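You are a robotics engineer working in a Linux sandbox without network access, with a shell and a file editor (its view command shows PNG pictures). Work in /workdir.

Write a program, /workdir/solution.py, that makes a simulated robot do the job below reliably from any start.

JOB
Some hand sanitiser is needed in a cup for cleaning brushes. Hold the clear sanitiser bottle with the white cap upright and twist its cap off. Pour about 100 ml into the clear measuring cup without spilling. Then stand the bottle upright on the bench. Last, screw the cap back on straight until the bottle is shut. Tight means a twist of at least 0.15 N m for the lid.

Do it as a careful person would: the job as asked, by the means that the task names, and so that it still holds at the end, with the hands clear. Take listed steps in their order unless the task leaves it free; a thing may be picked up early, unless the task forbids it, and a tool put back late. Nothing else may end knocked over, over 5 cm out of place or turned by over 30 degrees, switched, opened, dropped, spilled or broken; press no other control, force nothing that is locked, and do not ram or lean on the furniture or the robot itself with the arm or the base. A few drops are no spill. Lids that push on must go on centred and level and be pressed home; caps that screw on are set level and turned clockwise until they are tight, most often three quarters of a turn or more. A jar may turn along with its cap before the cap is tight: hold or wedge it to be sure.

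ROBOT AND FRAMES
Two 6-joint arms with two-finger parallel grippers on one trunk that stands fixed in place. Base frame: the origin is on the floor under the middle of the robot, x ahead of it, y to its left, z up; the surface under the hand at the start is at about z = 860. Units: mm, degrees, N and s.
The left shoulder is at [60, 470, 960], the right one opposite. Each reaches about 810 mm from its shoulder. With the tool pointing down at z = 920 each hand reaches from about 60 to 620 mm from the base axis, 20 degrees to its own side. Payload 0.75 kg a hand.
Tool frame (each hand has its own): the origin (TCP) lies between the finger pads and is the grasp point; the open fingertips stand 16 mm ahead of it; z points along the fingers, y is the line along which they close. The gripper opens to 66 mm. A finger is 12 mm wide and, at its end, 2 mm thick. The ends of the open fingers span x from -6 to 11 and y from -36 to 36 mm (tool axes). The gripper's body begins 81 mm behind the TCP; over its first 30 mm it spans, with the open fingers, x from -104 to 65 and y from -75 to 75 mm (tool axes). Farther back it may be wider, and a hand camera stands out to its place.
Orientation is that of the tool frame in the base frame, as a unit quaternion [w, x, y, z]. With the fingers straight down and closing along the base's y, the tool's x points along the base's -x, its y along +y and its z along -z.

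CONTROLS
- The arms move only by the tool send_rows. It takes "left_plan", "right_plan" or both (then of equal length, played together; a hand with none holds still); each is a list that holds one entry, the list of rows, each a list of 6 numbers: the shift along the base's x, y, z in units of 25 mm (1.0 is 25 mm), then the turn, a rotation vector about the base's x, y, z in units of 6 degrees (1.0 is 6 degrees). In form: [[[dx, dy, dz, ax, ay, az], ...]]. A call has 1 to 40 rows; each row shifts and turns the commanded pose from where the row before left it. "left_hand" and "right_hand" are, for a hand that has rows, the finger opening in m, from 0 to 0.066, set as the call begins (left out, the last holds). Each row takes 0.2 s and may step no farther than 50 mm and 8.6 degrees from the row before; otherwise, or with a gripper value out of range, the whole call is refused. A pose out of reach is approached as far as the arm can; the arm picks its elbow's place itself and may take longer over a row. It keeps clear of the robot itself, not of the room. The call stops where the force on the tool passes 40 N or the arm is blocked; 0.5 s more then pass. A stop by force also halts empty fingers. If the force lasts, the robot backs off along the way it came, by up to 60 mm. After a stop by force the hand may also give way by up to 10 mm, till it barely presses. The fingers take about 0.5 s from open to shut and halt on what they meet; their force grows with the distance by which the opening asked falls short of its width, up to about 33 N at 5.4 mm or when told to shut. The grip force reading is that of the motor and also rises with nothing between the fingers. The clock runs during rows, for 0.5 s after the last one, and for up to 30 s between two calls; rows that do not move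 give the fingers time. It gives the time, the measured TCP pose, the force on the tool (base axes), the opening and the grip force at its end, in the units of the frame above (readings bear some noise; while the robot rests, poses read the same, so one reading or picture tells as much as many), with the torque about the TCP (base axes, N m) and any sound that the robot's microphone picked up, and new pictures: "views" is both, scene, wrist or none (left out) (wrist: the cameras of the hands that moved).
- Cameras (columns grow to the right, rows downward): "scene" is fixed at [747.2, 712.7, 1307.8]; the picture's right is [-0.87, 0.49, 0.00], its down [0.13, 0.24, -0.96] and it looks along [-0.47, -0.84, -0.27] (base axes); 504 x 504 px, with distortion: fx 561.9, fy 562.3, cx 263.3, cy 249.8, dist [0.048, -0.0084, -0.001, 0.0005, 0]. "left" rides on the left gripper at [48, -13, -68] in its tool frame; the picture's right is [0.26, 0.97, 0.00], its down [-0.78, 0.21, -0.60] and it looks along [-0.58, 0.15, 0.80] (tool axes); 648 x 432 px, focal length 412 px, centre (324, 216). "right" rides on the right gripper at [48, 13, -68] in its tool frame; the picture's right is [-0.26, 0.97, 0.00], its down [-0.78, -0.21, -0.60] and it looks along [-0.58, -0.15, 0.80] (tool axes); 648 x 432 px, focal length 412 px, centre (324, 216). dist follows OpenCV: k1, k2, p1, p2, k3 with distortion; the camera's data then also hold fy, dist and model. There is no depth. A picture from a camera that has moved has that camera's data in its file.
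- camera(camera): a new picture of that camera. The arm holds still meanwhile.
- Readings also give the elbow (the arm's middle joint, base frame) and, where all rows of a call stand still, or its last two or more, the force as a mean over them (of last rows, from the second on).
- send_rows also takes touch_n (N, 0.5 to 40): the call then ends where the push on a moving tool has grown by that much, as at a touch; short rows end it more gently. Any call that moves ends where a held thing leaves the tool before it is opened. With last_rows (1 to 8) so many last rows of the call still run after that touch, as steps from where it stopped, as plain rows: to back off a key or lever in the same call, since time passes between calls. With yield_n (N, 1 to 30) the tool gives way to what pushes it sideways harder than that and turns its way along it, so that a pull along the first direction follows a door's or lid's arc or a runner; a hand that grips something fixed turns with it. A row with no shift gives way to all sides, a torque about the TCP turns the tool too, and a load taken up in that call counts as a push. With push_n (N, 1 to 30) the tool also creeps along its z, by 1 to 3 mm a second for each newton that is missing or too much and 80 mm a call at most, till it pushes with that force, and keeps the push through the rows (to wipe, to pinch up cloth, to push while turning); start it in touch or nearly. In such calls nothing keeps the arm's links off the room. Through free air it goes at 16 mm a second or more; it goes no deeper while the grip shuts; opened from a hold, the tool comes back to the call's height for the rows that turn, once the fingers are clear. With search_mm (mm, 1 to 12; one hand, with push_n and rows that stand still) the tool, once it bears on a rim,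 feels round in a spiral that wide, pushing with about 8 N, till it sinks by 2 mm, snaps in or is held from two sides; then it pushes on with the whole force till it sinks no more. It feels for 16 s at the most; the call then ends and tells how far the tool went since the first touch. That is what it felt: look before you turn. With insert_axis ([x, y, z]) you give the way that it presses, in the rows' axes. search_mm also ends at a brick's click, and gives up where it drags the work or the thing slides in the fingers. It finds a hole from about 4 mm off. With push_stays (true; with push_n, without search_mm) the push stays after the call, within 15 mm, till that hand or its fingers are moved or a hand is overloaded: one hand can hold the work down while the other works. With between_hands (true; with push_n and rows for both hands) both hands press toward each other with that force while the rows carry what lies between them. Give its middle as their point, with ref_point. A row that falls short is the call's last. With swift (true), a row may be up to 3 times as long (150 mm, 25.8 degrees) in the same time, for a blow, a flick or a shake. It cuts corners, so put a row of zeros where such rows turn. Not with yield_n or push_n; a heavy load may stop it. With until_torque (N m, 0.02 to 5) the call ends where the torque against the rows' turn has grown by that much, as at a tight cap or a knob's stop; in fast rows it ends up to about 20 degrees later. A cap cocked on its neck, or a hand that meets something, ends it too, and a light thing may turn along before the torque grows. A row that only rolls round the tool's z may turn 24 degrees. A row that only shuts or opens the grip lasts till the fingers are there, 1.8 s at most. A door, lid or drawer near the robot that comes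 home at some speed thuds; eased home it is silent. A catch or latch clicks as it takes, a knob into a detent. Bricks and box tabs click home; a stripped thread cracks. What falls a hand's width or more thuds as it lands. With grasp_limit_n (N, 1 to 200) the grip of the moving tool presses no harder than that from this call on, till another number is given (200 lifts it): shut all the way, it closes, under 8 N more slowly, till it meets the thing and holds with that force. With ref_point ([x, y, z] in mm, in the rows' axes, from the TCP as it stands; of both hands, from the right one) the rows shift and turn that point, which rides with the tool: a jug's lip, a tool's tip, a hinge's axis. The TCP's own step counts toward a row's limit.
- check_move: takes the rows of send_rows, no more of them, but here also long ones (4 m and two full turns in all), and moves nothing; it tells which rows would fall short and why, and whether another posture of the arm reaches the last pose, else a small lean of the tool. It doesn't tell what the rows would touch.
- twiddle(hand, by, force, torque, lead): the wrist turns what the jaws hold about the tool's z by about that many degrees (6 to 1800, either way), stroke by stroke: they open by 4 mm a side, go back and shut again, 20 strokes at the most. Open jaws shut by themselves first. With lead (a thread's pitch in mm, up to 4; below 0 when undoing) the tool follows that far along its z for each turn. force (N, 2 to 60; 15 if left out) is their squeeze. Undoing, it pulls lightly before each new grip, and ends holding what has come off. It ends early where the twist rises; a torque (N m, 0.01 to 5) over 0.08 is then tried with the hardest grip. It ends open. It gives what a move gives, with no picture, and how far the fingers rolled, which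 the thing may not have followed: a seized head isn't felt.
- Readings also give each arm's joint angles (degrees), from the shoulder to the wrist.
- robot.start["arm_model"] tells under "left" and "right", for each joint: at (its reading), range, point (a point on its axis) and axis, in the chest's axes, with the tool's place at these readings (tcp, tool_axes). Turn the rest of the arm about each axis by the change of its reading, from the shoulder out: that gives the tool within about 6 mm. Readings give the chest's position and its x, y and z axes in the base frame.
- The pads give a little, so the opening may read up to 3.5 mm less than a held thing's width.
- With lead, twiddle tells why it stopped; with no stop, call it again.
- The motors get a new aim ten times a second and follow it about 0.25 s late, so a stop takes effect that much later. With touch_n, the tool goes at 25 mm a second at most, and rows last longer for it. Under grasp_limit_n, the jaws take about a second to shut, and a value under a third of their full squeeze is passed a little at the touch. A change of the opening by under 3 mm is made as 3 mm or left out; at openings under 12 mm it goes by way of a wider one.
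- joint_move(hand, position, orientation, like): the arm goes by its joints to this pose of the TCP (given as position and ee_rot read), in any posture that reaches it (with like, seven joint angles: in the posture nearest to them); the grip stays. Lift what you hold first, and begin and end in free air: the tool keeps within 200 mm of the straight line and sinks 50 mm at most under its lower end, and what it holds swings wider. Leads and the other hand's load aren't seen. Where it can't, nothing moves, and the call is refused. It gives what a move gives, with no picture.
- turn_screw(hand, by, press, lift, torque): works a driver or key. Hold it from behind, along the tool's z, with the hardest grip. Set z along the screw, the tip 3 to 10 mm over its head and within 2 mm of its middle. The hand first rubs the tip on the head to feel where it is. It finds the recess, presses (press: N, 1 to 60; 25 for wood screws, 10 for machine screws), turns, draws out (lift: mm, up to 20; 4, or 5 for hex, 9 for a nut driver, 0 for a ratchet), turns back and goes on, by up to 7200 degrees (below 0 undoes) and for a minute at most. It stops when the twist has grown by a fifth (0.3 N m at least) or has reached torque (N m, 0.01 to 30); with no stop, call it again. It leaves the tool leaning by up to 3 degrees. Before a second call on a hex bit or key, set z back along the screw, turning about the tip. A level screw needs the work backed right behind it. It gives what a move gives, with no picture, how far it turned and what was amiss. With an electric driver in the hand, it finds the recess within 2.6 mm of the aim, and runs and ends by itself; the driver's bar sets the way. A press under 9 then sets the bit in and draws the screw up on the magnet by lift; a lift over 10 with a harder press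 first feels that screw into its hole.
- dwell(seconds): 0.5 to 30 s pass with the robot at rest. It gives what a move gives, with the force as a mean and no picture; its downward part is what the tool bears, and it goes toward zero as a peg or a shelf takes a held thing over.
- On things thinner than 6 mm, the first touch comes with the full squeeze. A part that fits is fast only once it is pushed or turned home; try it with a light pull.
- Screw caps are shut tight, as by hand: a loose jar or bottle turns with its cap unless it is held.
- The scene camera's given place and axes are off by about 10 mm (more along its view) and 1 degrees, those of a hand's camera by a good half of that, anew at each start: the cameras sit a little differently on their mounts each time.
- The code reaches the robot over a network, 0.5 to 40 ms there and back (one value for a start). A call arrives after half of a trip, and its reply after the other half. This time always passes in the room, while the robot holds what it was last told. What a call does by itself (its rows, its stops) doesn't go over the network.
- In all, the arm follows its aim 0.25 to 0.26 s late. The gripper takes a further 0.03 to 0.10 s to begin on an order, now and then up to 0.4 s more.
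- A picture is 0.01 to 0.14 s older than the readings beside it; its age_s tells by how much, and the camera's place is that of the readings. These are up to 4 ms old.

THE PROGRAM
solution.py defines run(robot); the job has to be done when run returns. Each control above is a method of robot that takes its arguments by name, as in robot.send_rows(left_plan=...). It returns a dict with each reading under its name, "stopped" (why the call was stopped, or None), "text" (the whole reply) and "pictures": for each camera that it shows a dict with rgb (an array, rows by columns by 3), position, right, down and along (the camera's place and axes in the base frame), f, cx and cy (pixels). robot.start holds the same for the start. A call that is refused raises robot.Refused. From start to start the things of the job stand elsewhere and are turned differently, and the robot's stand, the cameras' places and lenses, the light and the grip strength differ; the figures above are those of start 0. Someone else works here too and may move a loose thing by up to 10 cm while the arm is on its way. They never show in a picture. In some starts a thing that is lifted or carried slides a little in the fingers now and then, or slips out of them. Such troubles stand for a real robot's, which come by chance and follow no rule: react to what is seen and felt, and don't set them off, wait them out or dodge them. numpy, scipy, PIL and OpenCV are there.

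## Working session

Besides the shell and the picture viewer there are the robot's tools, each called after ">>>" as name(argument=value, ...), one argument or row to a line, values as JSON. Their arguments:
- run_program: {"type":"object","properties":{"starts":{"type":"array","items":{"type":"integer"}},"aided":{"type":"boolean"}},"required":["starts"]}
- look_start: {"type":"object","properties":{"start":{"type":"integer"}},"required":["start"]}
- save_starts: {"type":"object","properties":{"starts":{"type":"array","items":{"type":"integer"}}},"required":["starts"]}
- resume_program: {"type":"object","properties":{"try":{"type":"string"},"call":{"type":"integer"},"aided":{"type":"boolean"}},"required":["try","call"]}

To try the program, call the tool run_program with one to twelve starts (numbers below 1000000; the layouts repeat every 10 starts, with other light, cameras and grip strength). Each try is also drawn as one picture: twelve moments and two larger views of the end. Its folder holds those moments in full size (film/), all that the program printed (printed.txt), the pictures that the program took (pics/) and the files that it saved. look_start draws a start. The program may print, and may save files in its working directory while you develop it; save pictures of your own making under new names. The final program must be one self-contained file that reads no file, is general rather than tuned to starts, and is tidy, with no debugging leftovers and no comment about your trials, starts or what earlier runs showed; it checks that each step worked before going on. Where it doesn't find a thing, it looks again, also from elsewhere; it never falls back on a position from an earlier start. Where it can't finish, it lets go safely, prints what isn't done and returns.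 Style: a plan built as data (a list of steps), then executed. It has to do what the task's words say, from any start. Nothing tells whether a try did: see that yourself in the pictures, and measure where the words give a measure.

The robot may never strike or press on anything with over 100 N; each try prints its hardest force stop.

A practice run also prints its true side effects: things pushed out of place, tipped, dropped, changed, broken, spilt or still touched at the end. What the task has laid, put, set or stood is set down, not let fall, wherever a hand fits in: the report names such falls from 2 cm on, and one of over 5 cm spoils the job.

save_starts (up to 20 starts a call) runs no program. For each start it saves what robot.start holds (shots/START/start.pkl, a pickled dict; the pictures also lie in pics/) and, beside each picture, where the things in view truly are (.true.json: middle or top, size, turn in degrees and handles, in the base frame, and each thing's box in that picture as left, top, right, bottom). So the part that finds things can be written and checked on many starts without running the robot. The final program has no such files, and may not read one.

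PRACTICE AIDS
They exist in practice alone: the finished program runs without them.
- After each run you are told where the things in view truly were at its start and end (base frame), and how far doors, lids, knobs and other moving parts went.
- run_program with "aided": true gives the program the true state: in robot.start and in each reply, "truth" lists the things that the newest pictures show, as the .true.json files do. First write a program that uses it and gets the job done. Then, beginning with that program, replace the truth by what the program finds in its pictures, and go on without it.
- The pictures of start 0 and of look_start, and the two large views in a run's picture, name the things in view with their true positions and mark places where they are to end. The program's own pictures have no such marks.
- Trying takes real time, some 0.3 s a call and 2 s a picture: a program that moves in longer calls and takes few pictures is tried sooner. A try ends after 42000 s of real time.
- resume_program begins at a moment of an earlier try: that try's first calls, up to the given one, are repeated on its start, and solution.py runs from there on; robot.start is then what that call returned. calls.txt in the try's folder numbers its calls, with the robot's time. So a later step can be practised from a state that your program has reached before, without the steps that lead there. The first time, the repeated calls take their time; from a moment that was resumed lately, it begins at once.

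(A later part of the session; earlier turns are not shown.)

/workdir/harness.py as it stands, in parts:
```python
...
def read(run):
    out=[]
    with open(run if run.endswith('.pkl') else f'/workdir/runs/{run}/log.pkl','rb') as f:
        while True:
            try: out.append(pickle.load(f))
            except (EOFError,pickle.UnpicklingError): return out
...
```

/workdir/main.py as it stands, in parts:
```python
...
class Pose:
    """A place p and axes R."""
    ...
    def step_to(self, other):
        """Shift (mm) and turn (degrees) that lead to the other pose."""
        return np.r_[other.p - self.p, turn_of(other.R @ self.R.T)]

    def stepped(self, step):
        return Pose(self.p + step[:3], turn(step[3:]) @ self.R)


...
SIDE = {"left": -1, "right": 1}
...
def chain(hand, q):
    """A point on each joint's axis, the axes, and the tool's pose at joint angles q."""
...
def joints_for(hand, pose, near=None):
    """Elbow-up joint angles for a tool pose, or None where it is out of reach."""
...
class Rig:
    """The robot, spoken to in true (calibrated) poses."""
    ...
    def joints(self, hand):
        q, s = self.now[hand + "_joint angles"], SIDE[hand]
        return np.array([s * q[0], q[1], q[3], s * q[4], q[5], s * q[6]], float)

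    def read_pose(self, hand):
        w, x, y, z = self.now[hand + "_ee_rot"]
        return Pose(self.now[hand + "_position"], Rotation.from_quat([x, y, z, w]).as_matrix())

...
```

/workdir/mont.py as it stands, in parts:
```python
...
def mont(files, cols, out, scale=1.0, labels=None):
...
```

```bash
cd /workdir && cat exp1.py && cat lg.py mont.py && ls runs shots/0 shots/0/pics && cat runs/006_start0/out.txt
```

```text
from main import *
SURVEY=[(350,-430,1190,90,90,-5),(360,-340,1170,-15,70,-80),(210,-320,1210,-5,85,-80),(310,-350,1180,75,35,90),(280,-200,1210,50,85,70),(240,-160,1180,65,70,70)]
def mirrored(h,s):
    k=SIDE[h]; return Pose([s[0],s[1]*k,s[2]],tool_axes(s[3]*k,s[4],s[5]*k))
def jpath(rig,h,T,n=None):
    q0=joints_for(h,rig.pose(h),rig.joints(h)); q1=joints_for(h,T); n=math.ceil(np.abs(q1-q0).max()/6)
    return [forward(h,q0+(q1-q0)*k/n) for k in range(1,n+1)]
def survey(rig):
    for h in SIDE: rig.calibration.add(View(h,rig.now['pictures'][h],rig.joints(h),rig.gap(h)))
    for s in SURVEY:
        rig.follow({h:jpath(rig,h,mirrored(h,s)) for h in SIDE},shift=45,rotation=8,rest=4)
        for h in SIDE: rig.look(h)
    n=rig.calibration.solve(); print('cal',n,np.round(rig.calibration.errors[:24],2).tolist())
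def run(robot):
    rig=Rig(robot); T=robot.truth
    def say(tag,*hs):
        print(robot.n,tag,'t',rig.now['t'],[(k[:4],v['centre'],v['yaw'],v['tilt']) for k,v in T.items()],*[(h,rig.gap(h),rig.now[h+'_finger_force'],rig.now[h+'_wrist_force'],rig.now[h+'_wrist_torque']) for h in hs])
    def snap(tag,*cams):
        for c in cams: rig.call('camera',camera=c) if c=='scene' else rig.look(c)
        say(tag,'left','right')
    def st(h,P,**k):
        n=robot.n; ok=rig.settle(h,P,**k); print('  settle',h,ok,robot.n-n,rig.pose(h).step_to(P))
    survey(rig)
    H,C='right','left'; B=np.r_[T['sanitiser bottle']['centre'][:2],860.]; cup=np.r_[T['mixing cup']['centre'][:2],860.]
    rig.swing(C,Pose([280,260,1180],tool_axes(-40,90)))
    hd=heading_of(B-SHOULDER[H]); G=Pose(B+UP*100+toward(hd)*3,tool_axes(hd,0))
    rig.swing(H,G.shifted(-toward(hd)*130+UP*80))
    rig.go(H,G.shifted(-toward(hd)*90)); st(H,G.shifted(-toward(hd)*90)); snap('pre',H)
    rig.go(H,G.shifted(-toward(hd)*45),shift=10); st(H,G.shifted(-toward(hd)*45)); snap('pre2',H)
    rig.go(H,G,shift=8); st(H,G,within=2); snap('at',H)
    rig.fingers(H,0,6,grasp_limit_n=20); snap('gripped',H,'scene')
    inhand=rig.pose(H).inverse()*Pose(B)
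    W=np.array([320,80,860.]); GW=Pose(W,about_z(heading_of(W-SHOULDER[H])-hd))*inhand.inverse()
    rig.go(H,rig.pose(H).shifted(UP*25),shift=8); snap('lifted','scene')
    rig.go(H,GW.shifted(UP*25),shift=15); st(H,GW.shifted(UP*10)); snap('over W','scene')
    for k in range(4):
        rig.go(H,GW.shifted(UP*(4-4*k)),shift=3,rest=2); print('  z',rig.pose(H).p[2]-GW.p[2]); snap('down','scene')
    K=Pose(W+UP*184,tool_axes(heading_of(W-SHOULDER[C]),90))
    rig.go(C,*jpath(rig,C,K.shifted(UP*60))); st(C,K.shifted(UP*40)); snap('above cap',C,H)
    rig.go(C,K,shift=8); st(C,K); snap('at cap',C,H,'scene')
    rig.fingers(H,0,3,grasp_limit_n=200)
    rig.fingers(C,0,5); snap('cap gripped',C,'scene')
    for k in range(5):
        r=rig.call('twiddle',hand=C,by=-360,force=30,lead=-3); snap('twiddled','scene'); print(rig.pose(C).step_to(K),rig.joints(C))
        if rig.gap(C)<30: break
    K1=rig.pose(C); snap('off',C)
    rig.go(C,K1.shifted(UP*30),shift=5); snap('cap up',C,H,'scene')
    rig.go(C,Pose([250,330,1200],K1.R)); snap('cap away',C,H)
    rig.go(H,GW.shifted(UP*25),shift=8)
    hp=heading_of(cup-SHOULDER[H])-20; side=-1; u=toward(hp); pd=np.cross(u,UP)*side
    R0=about_z(hp-hd)
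    def pour(th):
        d=np.interp(th,[0,30,50,70,85,100],[85,35,15,12,12,10]); z=np.interp(th,[0,30,50,70,85,100],[110,92,65,42,30,25])
        R=turn(u*side*th); lip=R@(UP*178+pd*12)
        return Pose(cup-pd*d+UP*(95+z)-lip,R@R0)*inhand.inverse()
    for th in range(0,100,15): print(th,pour(th).p,joints_for(H,pour(th)))
    rig.go(H,pour(0),shift=15); rig.go(H,*[pour(t) for t in range(5,61,5)]); st(H,pour(60)); snap('60',H,'scene')
    for th in (66,70,73,76,79,82,85):
        rig.go(H,pour(th),rotation=1.5,rest=5); P=rig.pose(H)*inhand; print('  tilt',th,angle_between(P.R[:,2],UP),P.to_world([0,0,178])-cup); snap('pour',H,'scene')
    rig.call('dwell',seconds=3); snap('pour','scene')
    rig.go(H,*[pour(t) for t in range(80,-1,-5)],rest=3); snap('back',H,'scene')
    rig.go(H,GW.shifted(UP*25),shift=15); st(H,GW.shifted(UP*10)); rig.go(H,GW.shifted(UP*-3),shift=3,rest=2); snap('stood',H,'scene')
    rig.go(C,K1.shifted(UP*40)); st(C,K1.shifted(UP*20)); snap('cap over',C,H,'scene')
    r=rig.follow({C:[K1.shifted(UP*-6)]},shift=3,rest=2); print(rig.pose(C).step_to(K1)); snap('cap on',C,H,'scene')
    for k in range(4):
        r=rig.call('twiddle',hand=C,by=360,force=30,lead=3,torque=0.3); snap('twiddled','scene'); print(rig.pose(C).step_to(K),rig.joints(C))
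    rig.fingers(C,66); rig.go(C,rig.pose(C).shifted(UP*50)); snap('end',C,H,'scene')
    rig.fingers(H,66); rig.go(H,rig.pose(H).shifted(-rig.pose(H).R[:,2]*80)); snap('end',H,'scene')
import sys,harness,cv2,numpy as np
from mont import mont
def pics(run):
    return [(n,c,p) for n,(name,kw,r) in enumerate(harness.read(run)) for c,p in r.get('pictures',{}).items()]
def img(p): return cv2.imdecode(p['rgb'],1)[:,:,::-1].copy()
if __name__=='__main__':
    run,cols,scale=sys.argv[1],int(sys.argv[2]),float(sys.argv[3]); P=pics(run)
    if len(sys.argv)==4: print(' '.join(f'{n}{c[0]}' for n,c,p in P))
    else:
        want=[int(x) for x in sys.argv[4:]]; P=[x for w in want for x in P if x[0]==w]
        mont([img(p) for n,c,p in P],cols,'view/a.png',scale,[f'{n}{c[0]}' for n,c,p in P])
import sys, cv2, numpy as np
def mont(files, cols, out, scale=1.0, labels=None):
    ims=[cv2.imread(f) if isinstance(f,str) else f for f in files]
    ims=[cv2.resize(i,None,fx=scale,fy=scale,interpolation=cv2.INTER_AREA if scale<1 else cv2.INTER_CUBIC) for i in ims]
    h=max(i.shape[0] for i in ims); w=max(i.shape[1] for i in ims)
    rows=(len(ims)+cols-1)//cols
    M=np.zeros((rows*h,cols*w,3),np.uint8)
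    for k,i in enumerate(ims):
        y,x=(k//cols)*h,(k%cols)*w
        M[y:y+i.shape[0],x:x+i.shape[1]]=i
        lab=labels[k] if labels else (files[k].split('/')[-1] if isinstance(files[k],str) else str(k))
        cv2.putText(M,str(lab),(x+3,y+14),0,0.5,(0,0,255),1)
    cv2.imwrite(out,M)
if __name__=='__main__':
    mont(sys.argv[4:],int(sys.argv[2]),sys.argv[1],float(sys.argv[3]))
runs:
002_start0
003_start0
003_start4
004_start0
004_start1
004_start2
004_start3
004_start4
004_start5
005_start0
005_start4
006_start0

shots/0:
pics
start.pkl

shots/0/pics:
000_left.json
000_left.png
000_left.true.json
000_right.json
000_right.png
000_right.true.json
000_scene.json
000_scene.png
000_scene.true.json
cal 1624 [0.07, 0.17, 0.01, 0.65, 1.55, -2.85, -3.79, 1.07, -3.44, 0.18, 0.41, 0.23, -0.02, -0.32, 0.25, 0.89, -0.67, 1.91, -1.43, -4.35, -1.4, 0.08, 0.33, 0.34]
  settle right True 3 [ 0.2  0.1  0.7  0.2 -0.2 -0.2]
25 pre t 34.0 [('sani', [448.0, -17.0, 949.0], -29.0, 0), ('mixi', [377.0, 217.0, 908.0], 45.0, 0), ('lid', [448.0, -17.0, 1033.0], -29.0, 0)] ('left', 66.0, 0.1, [-6.6, 4.5, -7.1], [-0.13, -0.24, 0.09]) ('right', 66.0, 0.1, [6.5, 6.9, -11.8], [0.16, -0.28, 0.08])
  settle right True 6 [ 0.6 -0.   0.3  0.1 -0.2  0.2]
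33 pre2 t 41.2 [('sani', [448.0, -17.0, 949.0], -29.0, 0), ('mixi', [377.0, 217.0, 908.0], 45.0, 0), ('lid', [448.0, -17.0, 1033.0], -29.0, 0)] ('left', 66.0, 0.1, [-4.8, 3.5, -2.4], [-0.07, -0.16, 0.03]) ('right', 66.0, 0.1, [-1.2, -3.5, -9.5], [0.26, -0.22, 0.09])
  settle right True 1 [ 0.4 -0.3  1.   0.2 -0.1  0. ]
36 at t 44.0 [('sani', [448.0, -17.0, 949.0], -29.0, 0), ('mixi', [377.0, 217.0, 908.0], 45.0, 0), ('lid', [448.0, -17.0, 1033.0], -29.0, 0)] ('left', 66.0, 0.0, [-3.3, 3.7, -3.4], [-0.06, -0.16, 0.03]) ('right', 66.0, 0.0, [-10.4, -11.4, 3.6], [0.27, -0.21, -0.06])
39 gripped t 46.4 [('sani', [449.0, -17.0, 949.0], -29.0, 0), ('mixi', [377.0, 217.0, 908.0], 45.0, 0), ('lid', [450.0, -18.0, 1034.0], -29.0, 0)] ('left', 66.0, 0.1, [-3.9, 2.5, -3.6], [-0.04, -0.07, 0.02]) ('right', 51.6, 18.7, [-7.0, -8.5, 2.9], [0.12, -0.12, 0.09])
41 lifted t 47.9 [('sani', [450.0, -18.0, 962.0], -30.0, 1), ('mixi', [377.0, 217.0, 908.0], 45.0, 0), ('lid', [451.0, -18.0, 1046.0], -30.0, 1)] ('left', 66.0, 0.1, [-2.8, 2.5, -3.0], [-0.05, -0.08, 0.04]) ('right', 51.6, 18.5, [2.0, 2.3, -12.9], [0.25, -0.26, 0.08])
  settle right False 6 [-4.2  0.8 -6.4 -0.6  0.5  0.5]
49 over W t 57.0 [('sani', [326.0, 80.0, 950.0], -16.0, 3), ('mixi', [377.0, 217.0, 908.0], 45.0, 0), ('lid', [321.0, 80.0, 1034.0], -16.0, 3)] ('left', 66.0, 0.0, [-2.3, 2.6, -1.5], [-0.03, -0.06, 0.04]) ('right', 52.6, 18.5, [5.5, -5.0, 24.6], [-0.26, -0.51, 0.14])
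  z 1.0747751291431769
51 down t 59.5 [('sani', [319.0, 82.0, 949.0], -15.0, 0), ('mixi', [377.0, 217.0, 908.0], 45.0, 0), ('lid', [319.0, 82.0, 1033.0], -15.0, 0)] ('left', 66.0, 0.1, [-2.1, 1.0, -1.8], [0.01, -0.03, 0.03]) ('right', 51.6, 18.4, [8.0, 1.2, 23.4], [-0.53, -0.23, 0.07])
  z 0.8455646003869788
53 down t 60.6 [('sani', [319.0, 82.0, 949.0], -16.0, 0), ('mixi', [377.0, 217.0, 908.0], 45.0, 0), ('lid', [319.0, 82.0, 1034.0], -16.0, 0)] ('left', 66.0, 0.0, [-2.3, 1.9, -0.7], [-0.03, -0.03, 0.03]) ('right', 51.6, 18.1, [9.4, 4.3, 23.5], [-0.45, -0.21, 0.21])
  z 0.7492703485781931
55 down t 62.0 [('sani', [318.0, 82.0, 949.0], -16.0, 0), ('mixi', [377.0, 217.0, 908.0], 45.0, 0), ('lid', [318.0, 81.0, 1034.0], -16.0, 0)] ('left', 66.0, 0.1, [-2.7, 1.1, -1.5], [-0.02, -0.09, 0.05]) ('right', 51.6, 18.1, [9.1, 8.3, 24.6], [-0.25, -0.16, 0.07])
  z -11.320868738757895
57 down t 63.7 [('sani', [318.0, 82.0, 949.0], -16.0, 0), ('mixi', [377.0, 217.0, 908.0], 45.0, 0), ('lid', [318.0, 82.0, 1033.0], -16.0, 0)] ('left', 66.0, 0.0, [-2.9, 1.2, -0.9], [0.0, -0.03, 0.07]) ('right', 51.6, 17.8, [2.6, -0.6, 25.3], [-0.33, -0.13, 0.09])
  settle left True 2 [-0.8 -0.2 -0.4 -0.2  0.1  0.1]
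62 above cap t 68.7 [('sani', [318.0, 82.0, 949.0], -16.0, 0), ('mixi', [377.0, 217.0, 908.0], 45.0, 0), ('lid', [318.0, 82.0, 1033.0], -16.0, 0)] ('left', 66.0, 0.0, [-0.1, -0.4, -8.3], [-0.29, -0.08, 0.03]) ('right', 51.6, 18.1, [3.0, -1.0, 25.2], [-0.28, -0.14, 0.06])
  settle left True 1 [ 0.4 -0.5  0.1  0.2  0.  -0. ]
67 at cap t 71.6 [('sani', [318.0, 82.0, 949.0], -16.0, 0), ('mixi', [377.0, 217.0, 908.0], 45.0, 0), ('lid', [318.0, 82.0, 1033.0], -16.0, 0)] ('left', 66.0, 0.1, [-8.3, 12.1, -9.5], [-0.31, -0.23, 0.04]) ('right', 51.6, 17.7, [2.9, -1.4, 23.7], [-0.23, -0.16, 0.09])
71 cap gripped t 74.8 [('sani', [318.0, 82.0, 949.0], -16.0, 0), ('mixi', [377.0, 217.0, 908.0], 45.0, 0), ('lid', [318.0, 82.0, 1034.0], -16.0, 0)] ('left', 26.4, 32.6, [-4.3, 4.6, 0.4], [-0.27, -0.14, 0.08]) ('right', 50.8, 30.6, [2.3, 0.2, 23.8], [-0.41, -0.03, -0.16])
   [72 twiddle t=117.2] fingers rolled: -128.0 | strokes: 6 | stopped: the arm has no room for the strokes
73 twiddled t 117.2 [('sani', [319.0, 80.0, 949.0], -16.0, 1), ('mixi', [377.0, 217.0, 908.0], 45.0, 0), ('lid', [320.0, 81.0, 1035.0], 112.0, 1)] ('left', 26.4, 32.7, [-8.3, 9.8, -3.0], [-0.32, -0.29, -0.08]) ('right', 50.8, 30.2, [0.5, 1.0, -0.7], [-0.04, 0.1, -0.01])
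[   6.7   -6.4    1.8   -1.9    0.4 -177.9] [ -56.3   20.9   64.4   -1.5   93.8 -175. ]
74 off t 117.2 [('sani', [319.0, 80.0, 949.0], -16.0, 1), ('mixi', [377.0, 217.0, 908.0], 45.0, 0), ('lid', [320.0, 81.0, 1035.0], 112.0, 1)] ('left', 26.4, 32.7, [-8.3, 9.8, -3.0], [-0.32, -0.29, -0.08]) ('right', 50.8, 30.2, [0.5, 1.0, -0.7], [-0.04, 0.1, -0.01])
Traceback (most recent call last):
  File "/workdir/harness.py", line 58, in run
    try: fn(tap)
         ~~^^^^^
  File "/workdir/exp1.py", line 47, in run
    rig.go(C,K1.shifted(UP*30),shift=5); snap('cap up',C,H,'scene')
    ~~~~~~^^^^^^^^^^^^^^^^^^^^^^^^^^^^^
  File "/workdir/main.py", line 457, in go
    reply = self.follow({hand: poses}, **options)
  File "/workdir/main.py", line 445, in follow
    plans = {hand: self._rows(hand, densify([self.pose(hand)] + list(poses), shift, rotation))
                   ~~~~~~~~~~^^^^^^^^^^^^^^^^^^^^^^^^^^^^^^^^^^^^^^^^^^^^^^^^^^^^^^^^^^^^^^^^^
  File "/workdir/main.py", line 430, in _rows
    q = self._motor_angles(hand, self.pose(hand), self.joints(hand))
  File "/workdir/main.py", line 425, in _motor_angles
    raise Trouble("the %s hand cannot reach where it has to go" % hand)
main.Trouble: the left hand cannot reach where it has to go
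real 714 s cpu 5 s calls 74
```

```bash
cd /workdir && python lg.py 006_start0 3 0.6 && python lg.py 006_start0 3 0.7 60 61 64 65 66 69 70 && cat shots/0/pics/000_scene.true.json | head -c 3000
```

```text
0s 0r 0l 2l 3r 5l 6r 8l 9r 11l 12r 14l 15r 17l 18r 25r 33r 36r 38r 39s 41s 49s 51s 53s 55s 57s 61l 62r 65l 66r 67s 70l 71s 73s 74l
{"time_s": 0.0, "things": [{"name": "sanitiser bottle", "centre": [448.0, -17.0, 949.0], "size": [56.0, 56.0, 178.0], "yaw": -29.0, "tilt": 0, "foot_top_z": [860.0, 1038.0], "box": [170, 282, 210, 390]}, {"name": "mixing cup", "centre": [377.0, 217.0, 908.0], "size": [80.0, 78.0, 95.0], "yaw": 45.0, "tilt": 0, "foot_top_z": [860.0, 955.0], "box": [285, 366, 350, 465]}, {"name": "pouring bench", "top": [650.0, 100.0, 860.0], "size": [1760.0, 860.0], "yaw": -90.0}, {"name": "lid", "centre": [448.0, -17.0, 1033.0], "size": [28.0, 28.0, 16.0], "yaw": -29.0, "tilt": 0, "foot_top_z": [1025.0, 1041.0], "box": [178, 269, 198, 285]}]}
```

View /workdir/start0/pics/000_scene.png

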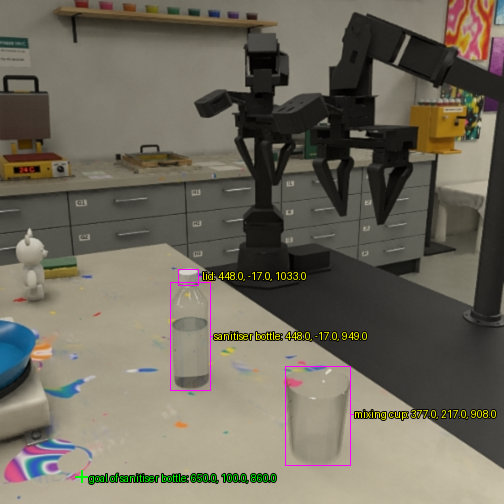

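```bash
cd /workdir && cat > t1.py <<'E'
import harness,numpy as np
L=harness.read('006_start0')
for n in range(35,75):
    name,kw,r=L[n]
    if name=='camera':
        t=[(x['name'][:4],x['centre'],x['tilt']) for x in r.get('truth',[]) if x['name']=='sanitiser bottle']
        print(n,'cam',t); continue
    h='right' if 'right_plan' in kw else 'left'
    rows=np.array(kw.get(h+'_plan',[[[0]*6]]))[0]
    print(n,name,h,len(rows),np.round(rows.sum(0)*[25,25,25,6,6,6],1),r[h+'_position'],r[h+'_wrist_force'],r[h+'_finger_gap'],r['stopped'])
print(L[72][2]['text'][:1500])
E
python t1.py
```

```text
35 send_rows right 2 [ 1.6  0.2 -5.2 -0.8  0.6  0.1] [448.3, -12.0, 955.0] [-10.4, -11.4, 3.6] 66.0 None
36 cam [('sani', [448.0, -17.0, 949.0], 0)]
37 send_rows right 6 [0. 0. 0. 0. 0. 0.] [448.9, -11.6, 954.2] [-7.0, -8.5, 2.9] 51.6 None
38 cam [('sani', [449.0, -17.0, 949.0], 0)]
39 cam [('sani', [449.0, -17.0, 949.0], 0)]
40 send_rows right 4 [-0.3 -0.5 39.7  1.  -0.9 -0. ] [450.1, -12.5, 966.6] [2.0, 2.3, -12.9] 51.6 None
41 cam [('sani', [450.0, -18.0, 962.0], 1)]
42 send_rows right 11 [-132.3   99.1   -2.4   -0.1    0.1   15.6] [321.2, 83.6, 987.6] [-6.0, -15.9, 0.3] 53.2 None
43 send_rows right 4 [ -1.7   1.9 -22.4  -0.1   0.2   0.2] [319.8, 85.9, 973.6] [-4.3, -12.7, 4.7] 52.8 None
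44 send_rows right 2 [ -1.4  -3.  -15.5  -2.3   1.2   0.1] [319.9, 86.3, 973.9] [-2.5, -4.7, 8.0] 52.8 None
45 send_rows right 2 [-0.2 -1.  -9.7 -1.   0.9 -0.2] [323.6, 84.7, 972.6] [1.7, -2.9, 12.1] 52.4 None
46 send_rows right 2 [-4.3  0.8 -8.4 -0.9  0.3  0.6] [323.0, 85.2, 972.9] [3.3, -1.0, 17.4] 52.4 None
47 send_rows right 2 [-3.3  0.1 -8.7 -0.6  0.8  0.1] [323.4, 84.7, 972.5] [7.2, 2.6, 21.9] 52.4 None
48 send_rows right 2 [-3.9  0.7 -8.3 -0.7  0.8  0.4] [323.7, 84.7, 970.6] [5.5, -5.0, 24.6] 52.6 None
49 cam [('sani', [326.0, 80.0, 950.0], 3)]
50 send_rows right 7 [ -4.5   0.9 -11.4  -0.4   0.4   0.6] [317.9, 87.0, 955.2] [8.0, 1.2, 23.4] 51.6 None
51 cam [('sani', [319.0, 82.0, 949.0], 0)]
52 send_rows right 3 [ 1.8 -1.7 -1.1 -0.1 -0.6 -0.5] [317.8, 87.0, 955.0] [9.4, 4.3, 23.5] 51.6 None
53 cam [('sani', [319.0, 82.0, 949.0], 0)]
54 send_rows right 4 [ 3.6 -2.5 -4.9 -0.3 -0.1 -0.4] [317.5, 86.6, 954.9] [9.1, 8.3, 24.6] 51.6 None
55 cam [('sani', [318.0, 82.0, 949.0], 0)]
56 send_rows right 6 [ 1.9 -1.2 -8.8 -0.6  0.1 -0.2] [316.8, 86.6, 942.8] [2.6, -0.6, 25.3] 51.6 None
57 cam [('sani', [318.0, 82.0, 949.0], 0)]
58 send_rows left 12 [  37.3 -182.   -71.7   -0.5   -0.6  -16.7] [317.4, 73.3, 1103.4] [-12.7, 19.8, -13.8] 66.0 None
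59 send_rows left 3 [  1.9   5.7 -10.   -0.8  -0.6   0.3] [320.7, 74.2, 1078.6] [14.5, -23.3, 12.0] 66.0 None
60 send_rows left 2 [ 0.  -0.3 10.5 -0.9 -0.7  0.2] [321.3, 74.5, 1085.9] [-0.1, -0.4, -8.3] 66.0 None
61 cam [('sani', [318.0, 82.0, 949.0], 0)]
62 cam [('sani', [318.0, 82.0, 949.0], 0)]
63 send_rows left 6 [ -1.7   0.3 -44.    0.1   0.4   0.2] [320.2, 75.6, 1044.7] [13.3, -20.6, 8.5] 66.0 None
64 send_rows left 2 [ 2.  -4.  -7.1  0.7  0.5 -0.1] [320.1, 74.6, 1045.5] [-8.3, 12.1, -9.5] 66.0 None
65 cam [('sani', [318.0, 82.0, 949.0], 0)]
66 cam [('sani', [318.0, 82.0, 949.0], 0)]
67 cam [('sani', [318.0, 82.0, 949.0], 0)]
68 send_rows right 3 [0. 0. 0. 0. 0. 0.] [316.5, 86.5, 941.1] [2.0, -0.4, 24.0] 50.8 None
69 send_rows left 5 [0. 0. 0. 0. 0. 0.] [317.4, 72.7, 1045.9] [-4.3, 4.6, 0.4] 26.4 None
70 cam [('sani', [318.0, 82.0, 949.0], 0)]
71 cam [('sani', [318.0, 82.0, 949.0], 0)]
72 twiddle left 1 [0 0 0 0 0 0] [313.8, 80.5, 1043.7] [-8.3, 9.8, -3.0] 26.4 the arm has no room for the strokes
73 cam [('sani', [319.0, 80.0, 949.0], 1)]
74 cam [('sani', [319.0, 80.0, 949.0], 1)]
t: 117.2
left_position: [313.8, 80.5, 1043.7]
left_ee_rot: [0.015, 0.86, -0.51, 0.001]
left_wrist_force: [-8.3, 9.8, -3.0]
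left_wrist_torque: [-0.32, -0.29, -0.08]
left_finger_gap: 26.4
left_finger_force: 32.7
left_joint angles: [56.3, 20.9, 0.0, 64.4, 1.5, 93.8, 175.0]
left_elbow: [150.0, 335.2, 1218.9]
right_position: [317.6, 85.5, 940.6]
right_ee_rot: [0.594, -0.401, 0.592, 0.369]
right_wrist_force: [0.5, 1.0, -0.7]
right_wrist_torque: [-0.04, 0.1, -0.01]
right_finger_gap: 50.8
right_finger_force: 30.2
right_joint angles: [64.7, 34.4, 0.0, 105.3, -1.6, -48.4, -1.3]
right_elbow: [153.1, -272.1, 1174.0]
chest position: [0.1, 0.0, 959.8]
chest axes: [[1.0, 0.0, 0.0], [0.0, 1.0, 0.0], [0.0, 0.0, 1.0]]
fingers rolled: -128.0
strokes: 6
stopped: the arm has no room for the strokes
```

```bash
cd /workdir && cat > t2.py <<'E'
import harness,numpy as np,sys
from main import *
L=harness.read(sys.argv[1])
rig=Rig(type('R',(),{'start':L[0][2]}))
cmd={h:rig.read_pose(h) for h in SIDE}; prev={h:rig.joints(h) for h in SIDE}
for n,(name,kw,r) in enumerate(L):
    if name not in('send_rows','joint_move') : continue
    rig.now=r
    for h in SIDE:
        if name=='joint_move':
            if kw['hand']!=h: continue
            w,x,y,z=kw['orientation']; cmd[h]=Pose(kw['position'],Rotation.from_quat([x,y,z,w]).as_matrix())
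        elif h+'_plan' in kw:
            for row in kw[h+'_plan'][0]: cmd[h]=cmd[h].stepped(np.array(row)*[25,25,25,6,6,6])
        else: continue
        q=joints_for(h,rig.read_pose(h),rig.joints(h)); qc=joints_for(h,cmd[h],q)
        if h==sys.argv[2]: print(n,name[:5],'q',q,'dq',q-prev[h],'e',np.round(qc-q,1),'lead',rig.read_pose(h).step_to(cmd[h])[:3],'F',r[h+'_wrist_force'])
        prev[h]=q
E
python t2.py 006_start0 right
```

```text
1 send_ q [  6.9  -5.7  70.6   0.6 117.4 -87.6] dq [ -53.2  -26.    28.7    0.6   -1.2 -147.5] e [ 0.8 -2.4  2.7 -0.6 -3.   0.4] lead [-3.3  2.  -0.3] F [15.1, 2.4, 13.7]
4 send_ q [ 33.6 -12.3  84.6 -16.1  94.8 -35. ] dq [ 26.7  -6.5  14.  -16.7 -22.7  52.6] e [ 1.3 -1.7  2.2 -1.6 -2.1  1.7] lead [-2.9  0.4  0.1] F [10.8, 7.1, 10.8]
7 send_ q [ 49.4 -22.4  81.7  -5.  117.2 -27.6] dq [ 15.7 -10.1  -2.9  11.1  22.5   7.4] e [ 1.8 -1.3  1.3 -1.3 -1.6  1.2] lead [-2.4  0.8 -0.8] F [1.4, 0.8, -7.8]
10 send_ q [-10.8 -28.  109.5  53.3  90.7  10.7] dq [-60.2  -5.6  27.8  58.3 -26.5  38.3] e [ 1.3 -0.6  0.9 -0.5 -1.3 -0.1] lead [-1.6  4.4 -3.2] F [10.4, -1.8, 7.9]
13 send_ q [ 51.7   3.9  55.7  -0.6 116.   70.8] dq [ 62.5  31.9 -53.7 -53.9  25.2  60.1] e [ 0.2  0.3  0.9  0.  -0.5  0. ] lead [ 0.5  2.5 -5.7] F [-5.3, -7.5, -9.4]
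16 send_ q [58.7 -9.8 80.2  2.1 90.  64.3] dq [  6.9 -13.7  24.5   2.7 -26.   -6.6] e [ 0.2 -0.8  0.8  0.  -0.7 -0.4] lead [-2.3 -1.2  1.3] F [6.9, 9.2, 10.3]
20 joint q [ 49.8   1.4 135.5  -0.5 -45.6  -1.8] dq [  -8.9   11.2   55.3   -2.6 -135.6  -66.1] e [-0.3 -0.2  0.2 -0.4 -0.6 -0.1] lead [ 0.6 -1.7  1.9] F [1.7, 3.6, 6.5]
21 send_ q [ 49.3  20.7 129.9  -1.3 -59.6  -2. ] dq [ -0.5  19.3  -5.6  -0.8 -14.   -0.1] e [-0.1 -0.  -0.9  0.1 -0.6 -0.2] lead [3.5 2.2 7.6] F [-8.4, -7.6, 5.8]
22 send_ q [ 49.5  21.1 129.4  -0.5 -59.9  -2.1] dq [ 0.3  0.4 -0.6  0.8 -0.3 -0.1] e [ 0.  -0.4 -0.7 -0.2  0.1  0. ] lead [1.4 2.9 7.5] F [-6.8, -11.0, 3.9]
23 send_ q [ 49.2  21.1 129.5  -1.4 -59.6  -1.9] dq [-0.4 -0.1  0.1 -1.   0.3  0.2] e [ 0.1 -2.1  0.   0.3  0.2  0.1] lead [-0.4 -0.1 18. ] F [7.1, 9.5, -11.0]
24 send_ q [ 49.3  20.7 129.6  -1.2 -59.2  -1.8] dq [ 0.2 -0.4  0.1  0.2  0.4  0.1] e [ 0.4 -2.1 -0.   0.7 -0.1 -0. ] lead [-1.3  1.  18.7] F [6.5, 6.9, -11.8]
26 send_ q [ 49.7  25.4 119.5   0.  -54.3  -2.1] dq [  0.4   4.7 -10.1   1.3   4.9  -0.3] e [ 0.1 -0.1 -0.8 -0.2 -0.4  0. ] lead [0.9 3.5 7.3] F [-8.3, -11.3, 4.3]
27 send_ q [ 49.5  25.8 119.2  -1.  -54.3  -1.9] dq [-0.2  0.4 -0.3 -1.   0.   0.2] e [-0.2 -0.2 -0.6 -0.2 -0.4  0.1] lead [2.4 1.3 7.6] F [-10.0, -8.7, 5.0]
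28 send_ q [ 49.5  25.9 119.2  -0.6 -54.3  -2.1] dq [-0.   0.1  0.   0.4  0.  -0.3] e [-0.2 -1.8  0.2 -0.4 -0.3  0.3] lead [ 0.1 -1.4 17.6] F [8.0, 8.6, -6.4]
29 send_ q [ 49.4  25.9 119.3  -0.8 -54.3  -2.1] dq [-0.1 -0.   0.1 -0.2  0.   0.1] e [-0.2 -2.   0.2 -0.5 -0.4  0.5] lead [-0.5 -1.1 19.3] F [8.3, 8.9, -10.3]
30 send_ q [ 49.5  25.8 119.4  -1.4 -54.4  -1.4] dq [ 0.1 -0.   0.1 -0.6 -0.2  0.7] e [-0.2 -2.2  0.1  0.  -0.2 -0.1] lead [ 1.3 -2.2 21.2] F [8.2, 10.5, -8.1]
31 send_ q [ 49.1  25.7 119.5  -1.3 -54.4  -1.8] dq [-0.4 -0.1  0.1  0.1  0.1 -0.4] e [ 0.1 -2.2 -0.   0.5 -0.1 -0.3] lead [ 0.3 -0.5 22.2] F [8.5, 8.6, -9.1]
32 send_ q [ 49.7  25.6 119.5  -0.3 -54.1  -2.2] dq [ 0.6 -0.1 -0.   0.9  0.3 -0.3] e [ 0.1 -2.1 -0.8 -0.1 -0.3 -0. ] lead [ 1.3  3.  27. ] F [-1.2, -3.5, -9.5]
34 send_ q [ 49.6  30.5 108.8  -0.6 -49.5  -2.1] dq [ -0.    5.  -10.7  -0.2   4.6   0.1] e [-0.3 -0.1 -1.1 -0.5  0.2  0.3] lead [4.2 1.8 7.1] F [-10.4, -11.8, 4.5]
35 send_ q [ 49.5  31.  108.5  -0.8 -48.6  -2. ] dq [-0.1  0.5 -0.3 -0.2  0.9  0. ] e [-0.4 -0.1 -1.  -0.6  0.1  0.4] lead [4.5 1.5 8.2] F [-10.4, -11.4, 3.6]
37 send_ q [ 49.4  31.2 108.3  -1.3 -48.6  -1.5] dq [-0.2  0.2 -0.2 -0.5  0.   0.5] e [-0.2 -0.3 -0.9 -0.1  0.1 -0.1] lead [3.9 1.1 9. ] F [-7.0, -8.5, 2.9]
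40 send_ q [ 49.2  28.9 108.2  -1.3 -44.8  -1.6] dq [-0.1 -2.4 -0.1 -0.   3.8 -0.1] e [-0.1 -2.7 -1.  -0.1 -0.   0. ] lead [ 2.5  1.5 36.3] F [2.0, 2.3, -12.9]
42 send_ q [ 64.4  28.3 105.2  -1.4 -43.   -1.5] dq [15.2 -0.6 -2.9 -0.1  1.7  0.1] e [ 0.2 -0.3 -1.1 -0.2 -0.6  0.2] lead [-0.9  4.5 12.9] F [-6.0, -15.9, 0.3]
43 send_ q [ 64.7  30.9 105.1  -1.1 -46.6  -1.9] dq [ 0.3  2.6 -0.2  0.3 -3.5 -0.3] e [ 0.2  0.1 -0.8 -0.4  0.1  0.5] lead [-1.2  4.   4.5] F [-4.3, -12.7, 4.7]
44 send_ q [ 64.6  30.7 105.   -1.5 -46.   -1.7] dq [-0.1 -0.1 -0.1 -0.4  0.6  0.1] e [ 0.2  0.7  0.2 -0.2  0.8  0.7] lead [ -2.7   0.6 -11.2] F [-2.5, -4.7, 8.0]
45 send_ q [ 64.4  30.7 104.9  -1.  -45.6  -1.8] dq [-0.2  0.  -0.   0.6  0.4 -0.1] e [ 0.5  1.3  0.4 -0.5  0.8  1. ] lead [ -6.6   1.2 -19.6] F [1.7, -2.9, 12.1]
46 send_ q [ 64.3  30.7 104.9  -1.6 -45.6  -1.7] dq [-0.1 -0.  -0.1 -0.7  0.   0.1] e [ 0.9  1.9  0.7 -0.3  0.9  1.2] lead [-10.3   1.6 -28.4] F [3.3, -1.0, 17.4]
47 send_ q [ 64.3  30.8 105.   -1.3 -45.7  -2. ] dq [ 0.   0.   0.1  0.4 -0.1 -0.2] e [ 1.2  2.5  0.9 -0.4  1.   1.8] lead [-14.    2.2 -36.7] F [7.2, 2.6, 21.9]
48 send_ q [ 64.3  31.  104.9  -1.1 -45.7  -1.9] dq [ 0.   0.2 -0.   0.2 -0.   0.1] e [ 1.5  3.   1.  -0.7  1.2  2.2] lead [-18.1   2.9 -43.1] F [5.5, -5.0, 24.6]
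50 send_ q [ 64.7  32.6 105.1  -1.9 -46.5  -0.6] dq [ 0.4  1.6  0.1 -0.8 -0.8  1.3] e [ 1.4  2.7  1.  -0.2  1.   1.3] lead [-16.8   1.5 -39.2] F [8.0, 1.2, 23.4]
52 send_ q [ 64.9  32.8 105.1  -1.3 -47.1  -1.4] dq [ 0.2  0.2  0.   0.6 -0.6 -0.8] e [ 1.2  2.6  1.2 -0.1  1.1  1. ] lead [-14.9  -0.2 -40. ] F [9.4, 4.3, 23.5]
54 send_ q [ 64.9  32.9 105.2  -1.3 -47.7  -1.4] dq [ 0.   0.1  0.1  0.  -0.6 -0.1] e [ 0.8  3.   1.2 -0.1  1.3  0.8] lead [-11.   -2.3 -44.8] F [9.1, 8.3, 24.6]
56 send_ q [ 65.   34.2 105.2  -1.  -48.2  -2. ] dq [ 0.1  1.3  0.   0.3 -0.5 -0.6] e [ 0.5  2.8  1.  -0.5  1.4  1.2] lead [ -8.4  -3.5 -41.4] F [2.6, -0.6, 25.3]
68 send_ q [ 64.9  34.4 105.3  -1.3 -48.4  -1.7] dq [-0.1  0.2  0.  -0.3 -0.2  0.2] e [ 0.5  2.6  1.  -0.2  1.6  1. ] lead [ -8.1  -3.4 -39.7] F [2.0, -0.4, 24.0]
```

```bash
cd /workdir && cat > t3.py <<'E'
import harness,numpy as np,sys
from main import *
def table(run):
    L=harness.read(run); out=[]
    rig=Rig(type('R',(),{'start':L[0][2]}))
    cmd={h:None for h in SIDE}; prev={h:rig.joints(h) for h in SIDE}
    for n,(name,kw,r) in enumerate(L):
        if name not in('send_rows','joint_move','twiddle') or 'refused' in r: continue
        rig.now=r
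        for h in SIDE:
            if name=='twiddle':
                cmd[h]=None; continue
            if name=='joint_move':
                if kw['hand']!=h: continue
                w,x,y,z=kw['orientation']; cmd[h]=Pose(kw['position'],Rotation.from_quat([x,y,z,w]).as_matrix())
            elif h+'_plan' in kw:
                if r['stopped'] or 'short by' in r['text']: cmd[h]=None
                if cmd[h] is not None:
                  for row in kw[h+'_plan'][0]: cmd[h]=cmd[h].stepped(np.array(row)*[25,25,25,6,6,6])
            else: continue
            q=joints_for(h,rig.read_pose(h),rig.joints(h))
            if cmd[h] is not None:
                qc=joints_for(h,cmd[h],q); P,A,T=chain(h,q)
                tau=np.cross(A,(T.p-P)/1000)@r[h+'_wrist_force']+A@r[h+'_wrist_torque']
                out.append((n,h,q,q-prev[h],qc-q,tau,(P[3]-P[0])))
            prev[h]=q
    return out
if __name__=='__main__':
    import matplotlib; matplotlib.use('Agg'); import matplotlib.pyplot as plt
    D=[d for run in sys.argv[1:] for d in table(run)]
    f,ax=plt.subplots(2,3,figsize=(13,8))
    for j,a in enumerate(ax.flat):
        a.scatter([d[4][j] for d in D],[d[5][j] for d in D],c=[d[2][1] for d in D]); a.set_title(str(j)); a.grid()
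    plt.tight_layout(); plt.savefig('view/a.png',dpi=70)
E
python t3.py 006_start0 2>&1 | tail -3
```

```text
    import matplotlib; matplotlib.use('Agg'); import matplotlib.pyplot as plt
    ^^^^^^^^^^^^^^^^^
ModuleNotFoundError: No module named 'matplotlib'
```

```bash
cd /workdir && cat > plot.py <<'E'
import cv2,numpy as np
from mont import mont
COL=[(200,0,0),(0,0,220),(0,150,0),(160,0,160),(0,140,200),(120,120,0),(0,0,0),(100,100,255),(255,120,100),(80,200,80)]
def panel(series,title='',w=430,h=330,lines=False,xr=None,yr=None):
    im=np.full((h,w,3),255,np.uint8); X=np.concatenate([np.ravel(s[0]) for s in series]); Y=np.concatenate([np.ravel(s[1]) for s in series])
    x0,x1=xr or (np.nanmin(X),np.nanmax(X)+1e-9); y0,y1=yr or (np.nanmin(Y),np.nanmax(Y)+1e-9)
    fx=lambda x:int(45+(x-x0)/(x1-x0)*(w-55)); fy=lambda y:int(h-20-(y-y0)/(y1-y0)*(h-40))
    for lo,hi,ax in((x0,x1,0),(y0,y1,1)):
        st=10**np.floor(np.log10((hi-lo)/2)); st*= 1 if (hi-lo)/st<8 else 2 if (hi-lo)/st<16 else 5
        for t in np.arange(np.ceil(lo/st),np.floor(hi/st)+1)*st:
            if ax==0: cv2.line(im,(fx(t),20),(fx(t),h-20),(220,)*3); cv2.putText(im,'%g'%round(t,6),(fx(t)-10,h-5),0,0.38,(0,0,0))
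            else: cv2.line(im,(45,fy(t)),(w-10,fy(t)),(220,)*3); cv2.putText(im,'%g'%round(t,6),(2,fy(t)+4),0,0.38,(0,0,0))
    for k,(x,y) in enumerate(series):
        P=[(fx(a),fy(b)) for a,b in zip(x,y) if np.isfinite(b)]
        for p in P: cv2.circle(im,p,1 if lines else 2,COL[k%10],-1)
        if lines and P: cv2.polylines(im,[np.int32(P)],False,COL[k%10])
    cv2.putText(im,title,(50,14),0,0.5,(0,0,0)); return im
def show(panels,cols=3): mont(panels,cols,'view/a.png',1.0,['']*len(panels))
E
python - <<'E'
import re
s=open('/workdir/t3.py').read()
s=s[:s.index("if __name__")]+'''if __name__=='__main__':
    from plot import *
    D=[d for run in sys.argv[1:] for d in table(run)]
    show([panel([([d[4][j] for d in D if d[1]==h],[d[5][j] for d in D if d[1]==h]) for h in SIDE],'tau vs e, joint %d'%j) for j in range(6)])
'''
open('/workdir/t3.py','w').write(s)
E
python t3.py 006_start0
```

```text
(no output)
```

View /workdir/view/a.png

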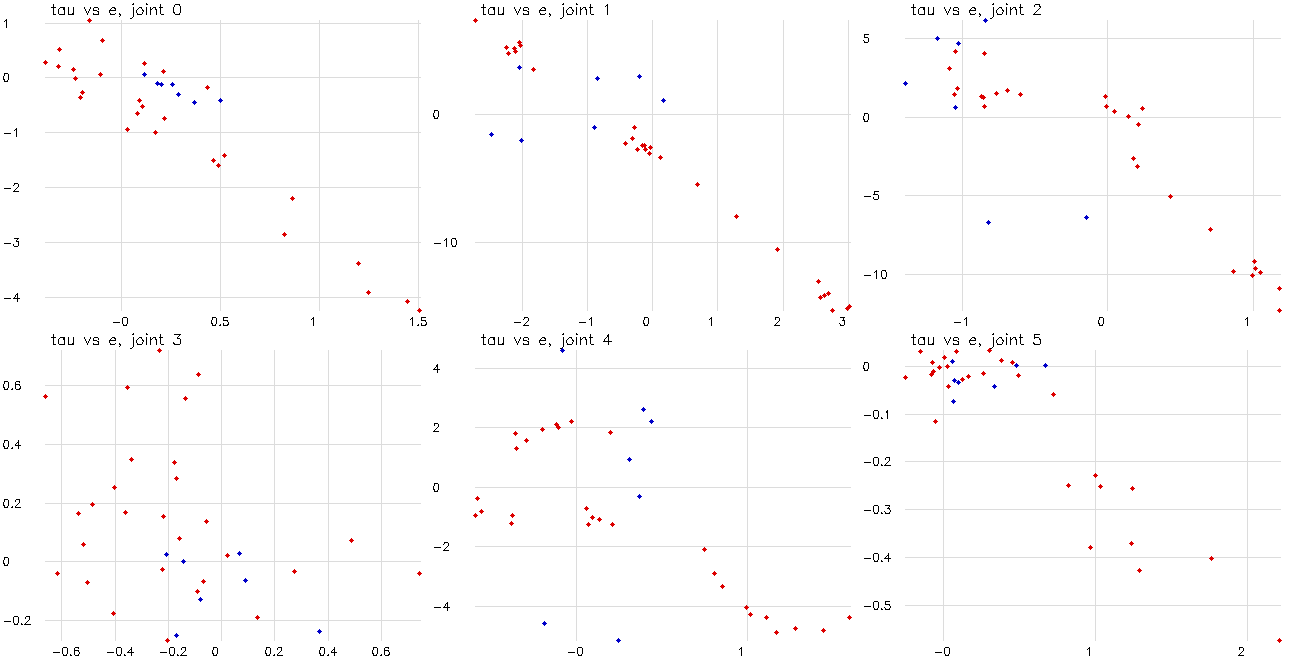

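```bash
cd /workdir && cat > t4.py <<'E'
from t3 import *
for run in sys.argv[1:]:
  for n,h,q,dq,e,tau,w in table(run):
    if h=='left' or n<43: print(run[-1],n,h[0],'r %.0f'%np.hypot(*w[:2]),'q',q[1:3],'dq',dq[:5],'e',e)
E
python t4.py 006_start0 | grep " l " ; python - <<'E'
import pickle
for r in ('005_start0','005_start4','004_start0'):
    import os; print(os.listdir('/workdir/runs/'+r))
E
```

```text
0 19 l r 304 q [-6.5 74.5] dq [14.2  3.2 -5.5  1.8 20.3] e [ 0.5  0.2 -1.  -0.2  0.4  0.7]
0 58 l r 468 q [26.  44.5] dq [-12.5  32.5 -30.   -0.3  -2.6] e [ 0.1 -0.2 -0.8  0.1 -0.1  0.5]
0 59 l r 471 q [24.6 51.8] dq [ 0.4 -1.4  7.3  0.1 -5.4] e [ 0.3 -2.  -0.8  0.1  0.2  0.3]
0 60 l r 468 q [24.5 50.6] dq [-0.  -0.1 -1.2  0.2  0.7] e [ 0.3 -2.  -1.4 -0.1  0.4  0.1]
0 63 l r 467 q [22.2 62.2] dq [ 0.  -2.3 11.6 -0.1 -9.3] e [ 0.2 -2.5 -0.1 -0.2 -0.2  0.1]
0 64 l r 467 q [22.1 62.2] dq [-0.  -0.1 -0.1 -0.1 -0.2] e [ 0.2 -0.9 -1.2 -0.1  0.4  0.1]
0 69 l r 467 q [22.2 62. ] dq [-0.2  0.  -0.1 -0.5  0.1] e [ 0.4 -0.9 -1.   0.4  0.3  0.1]
['film', 'calls.txt', 'solution.py', 'printed.txt', 'out.txt', 'pics', 'film.png']
['film', 'calls.txt', 'solution.py', 'printed.txt', 'out.txt', 'pics', 'film.png']
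['film', 'calls.txt', 'solution.py', 'printed.txt', 'pics', 'film.png']
```

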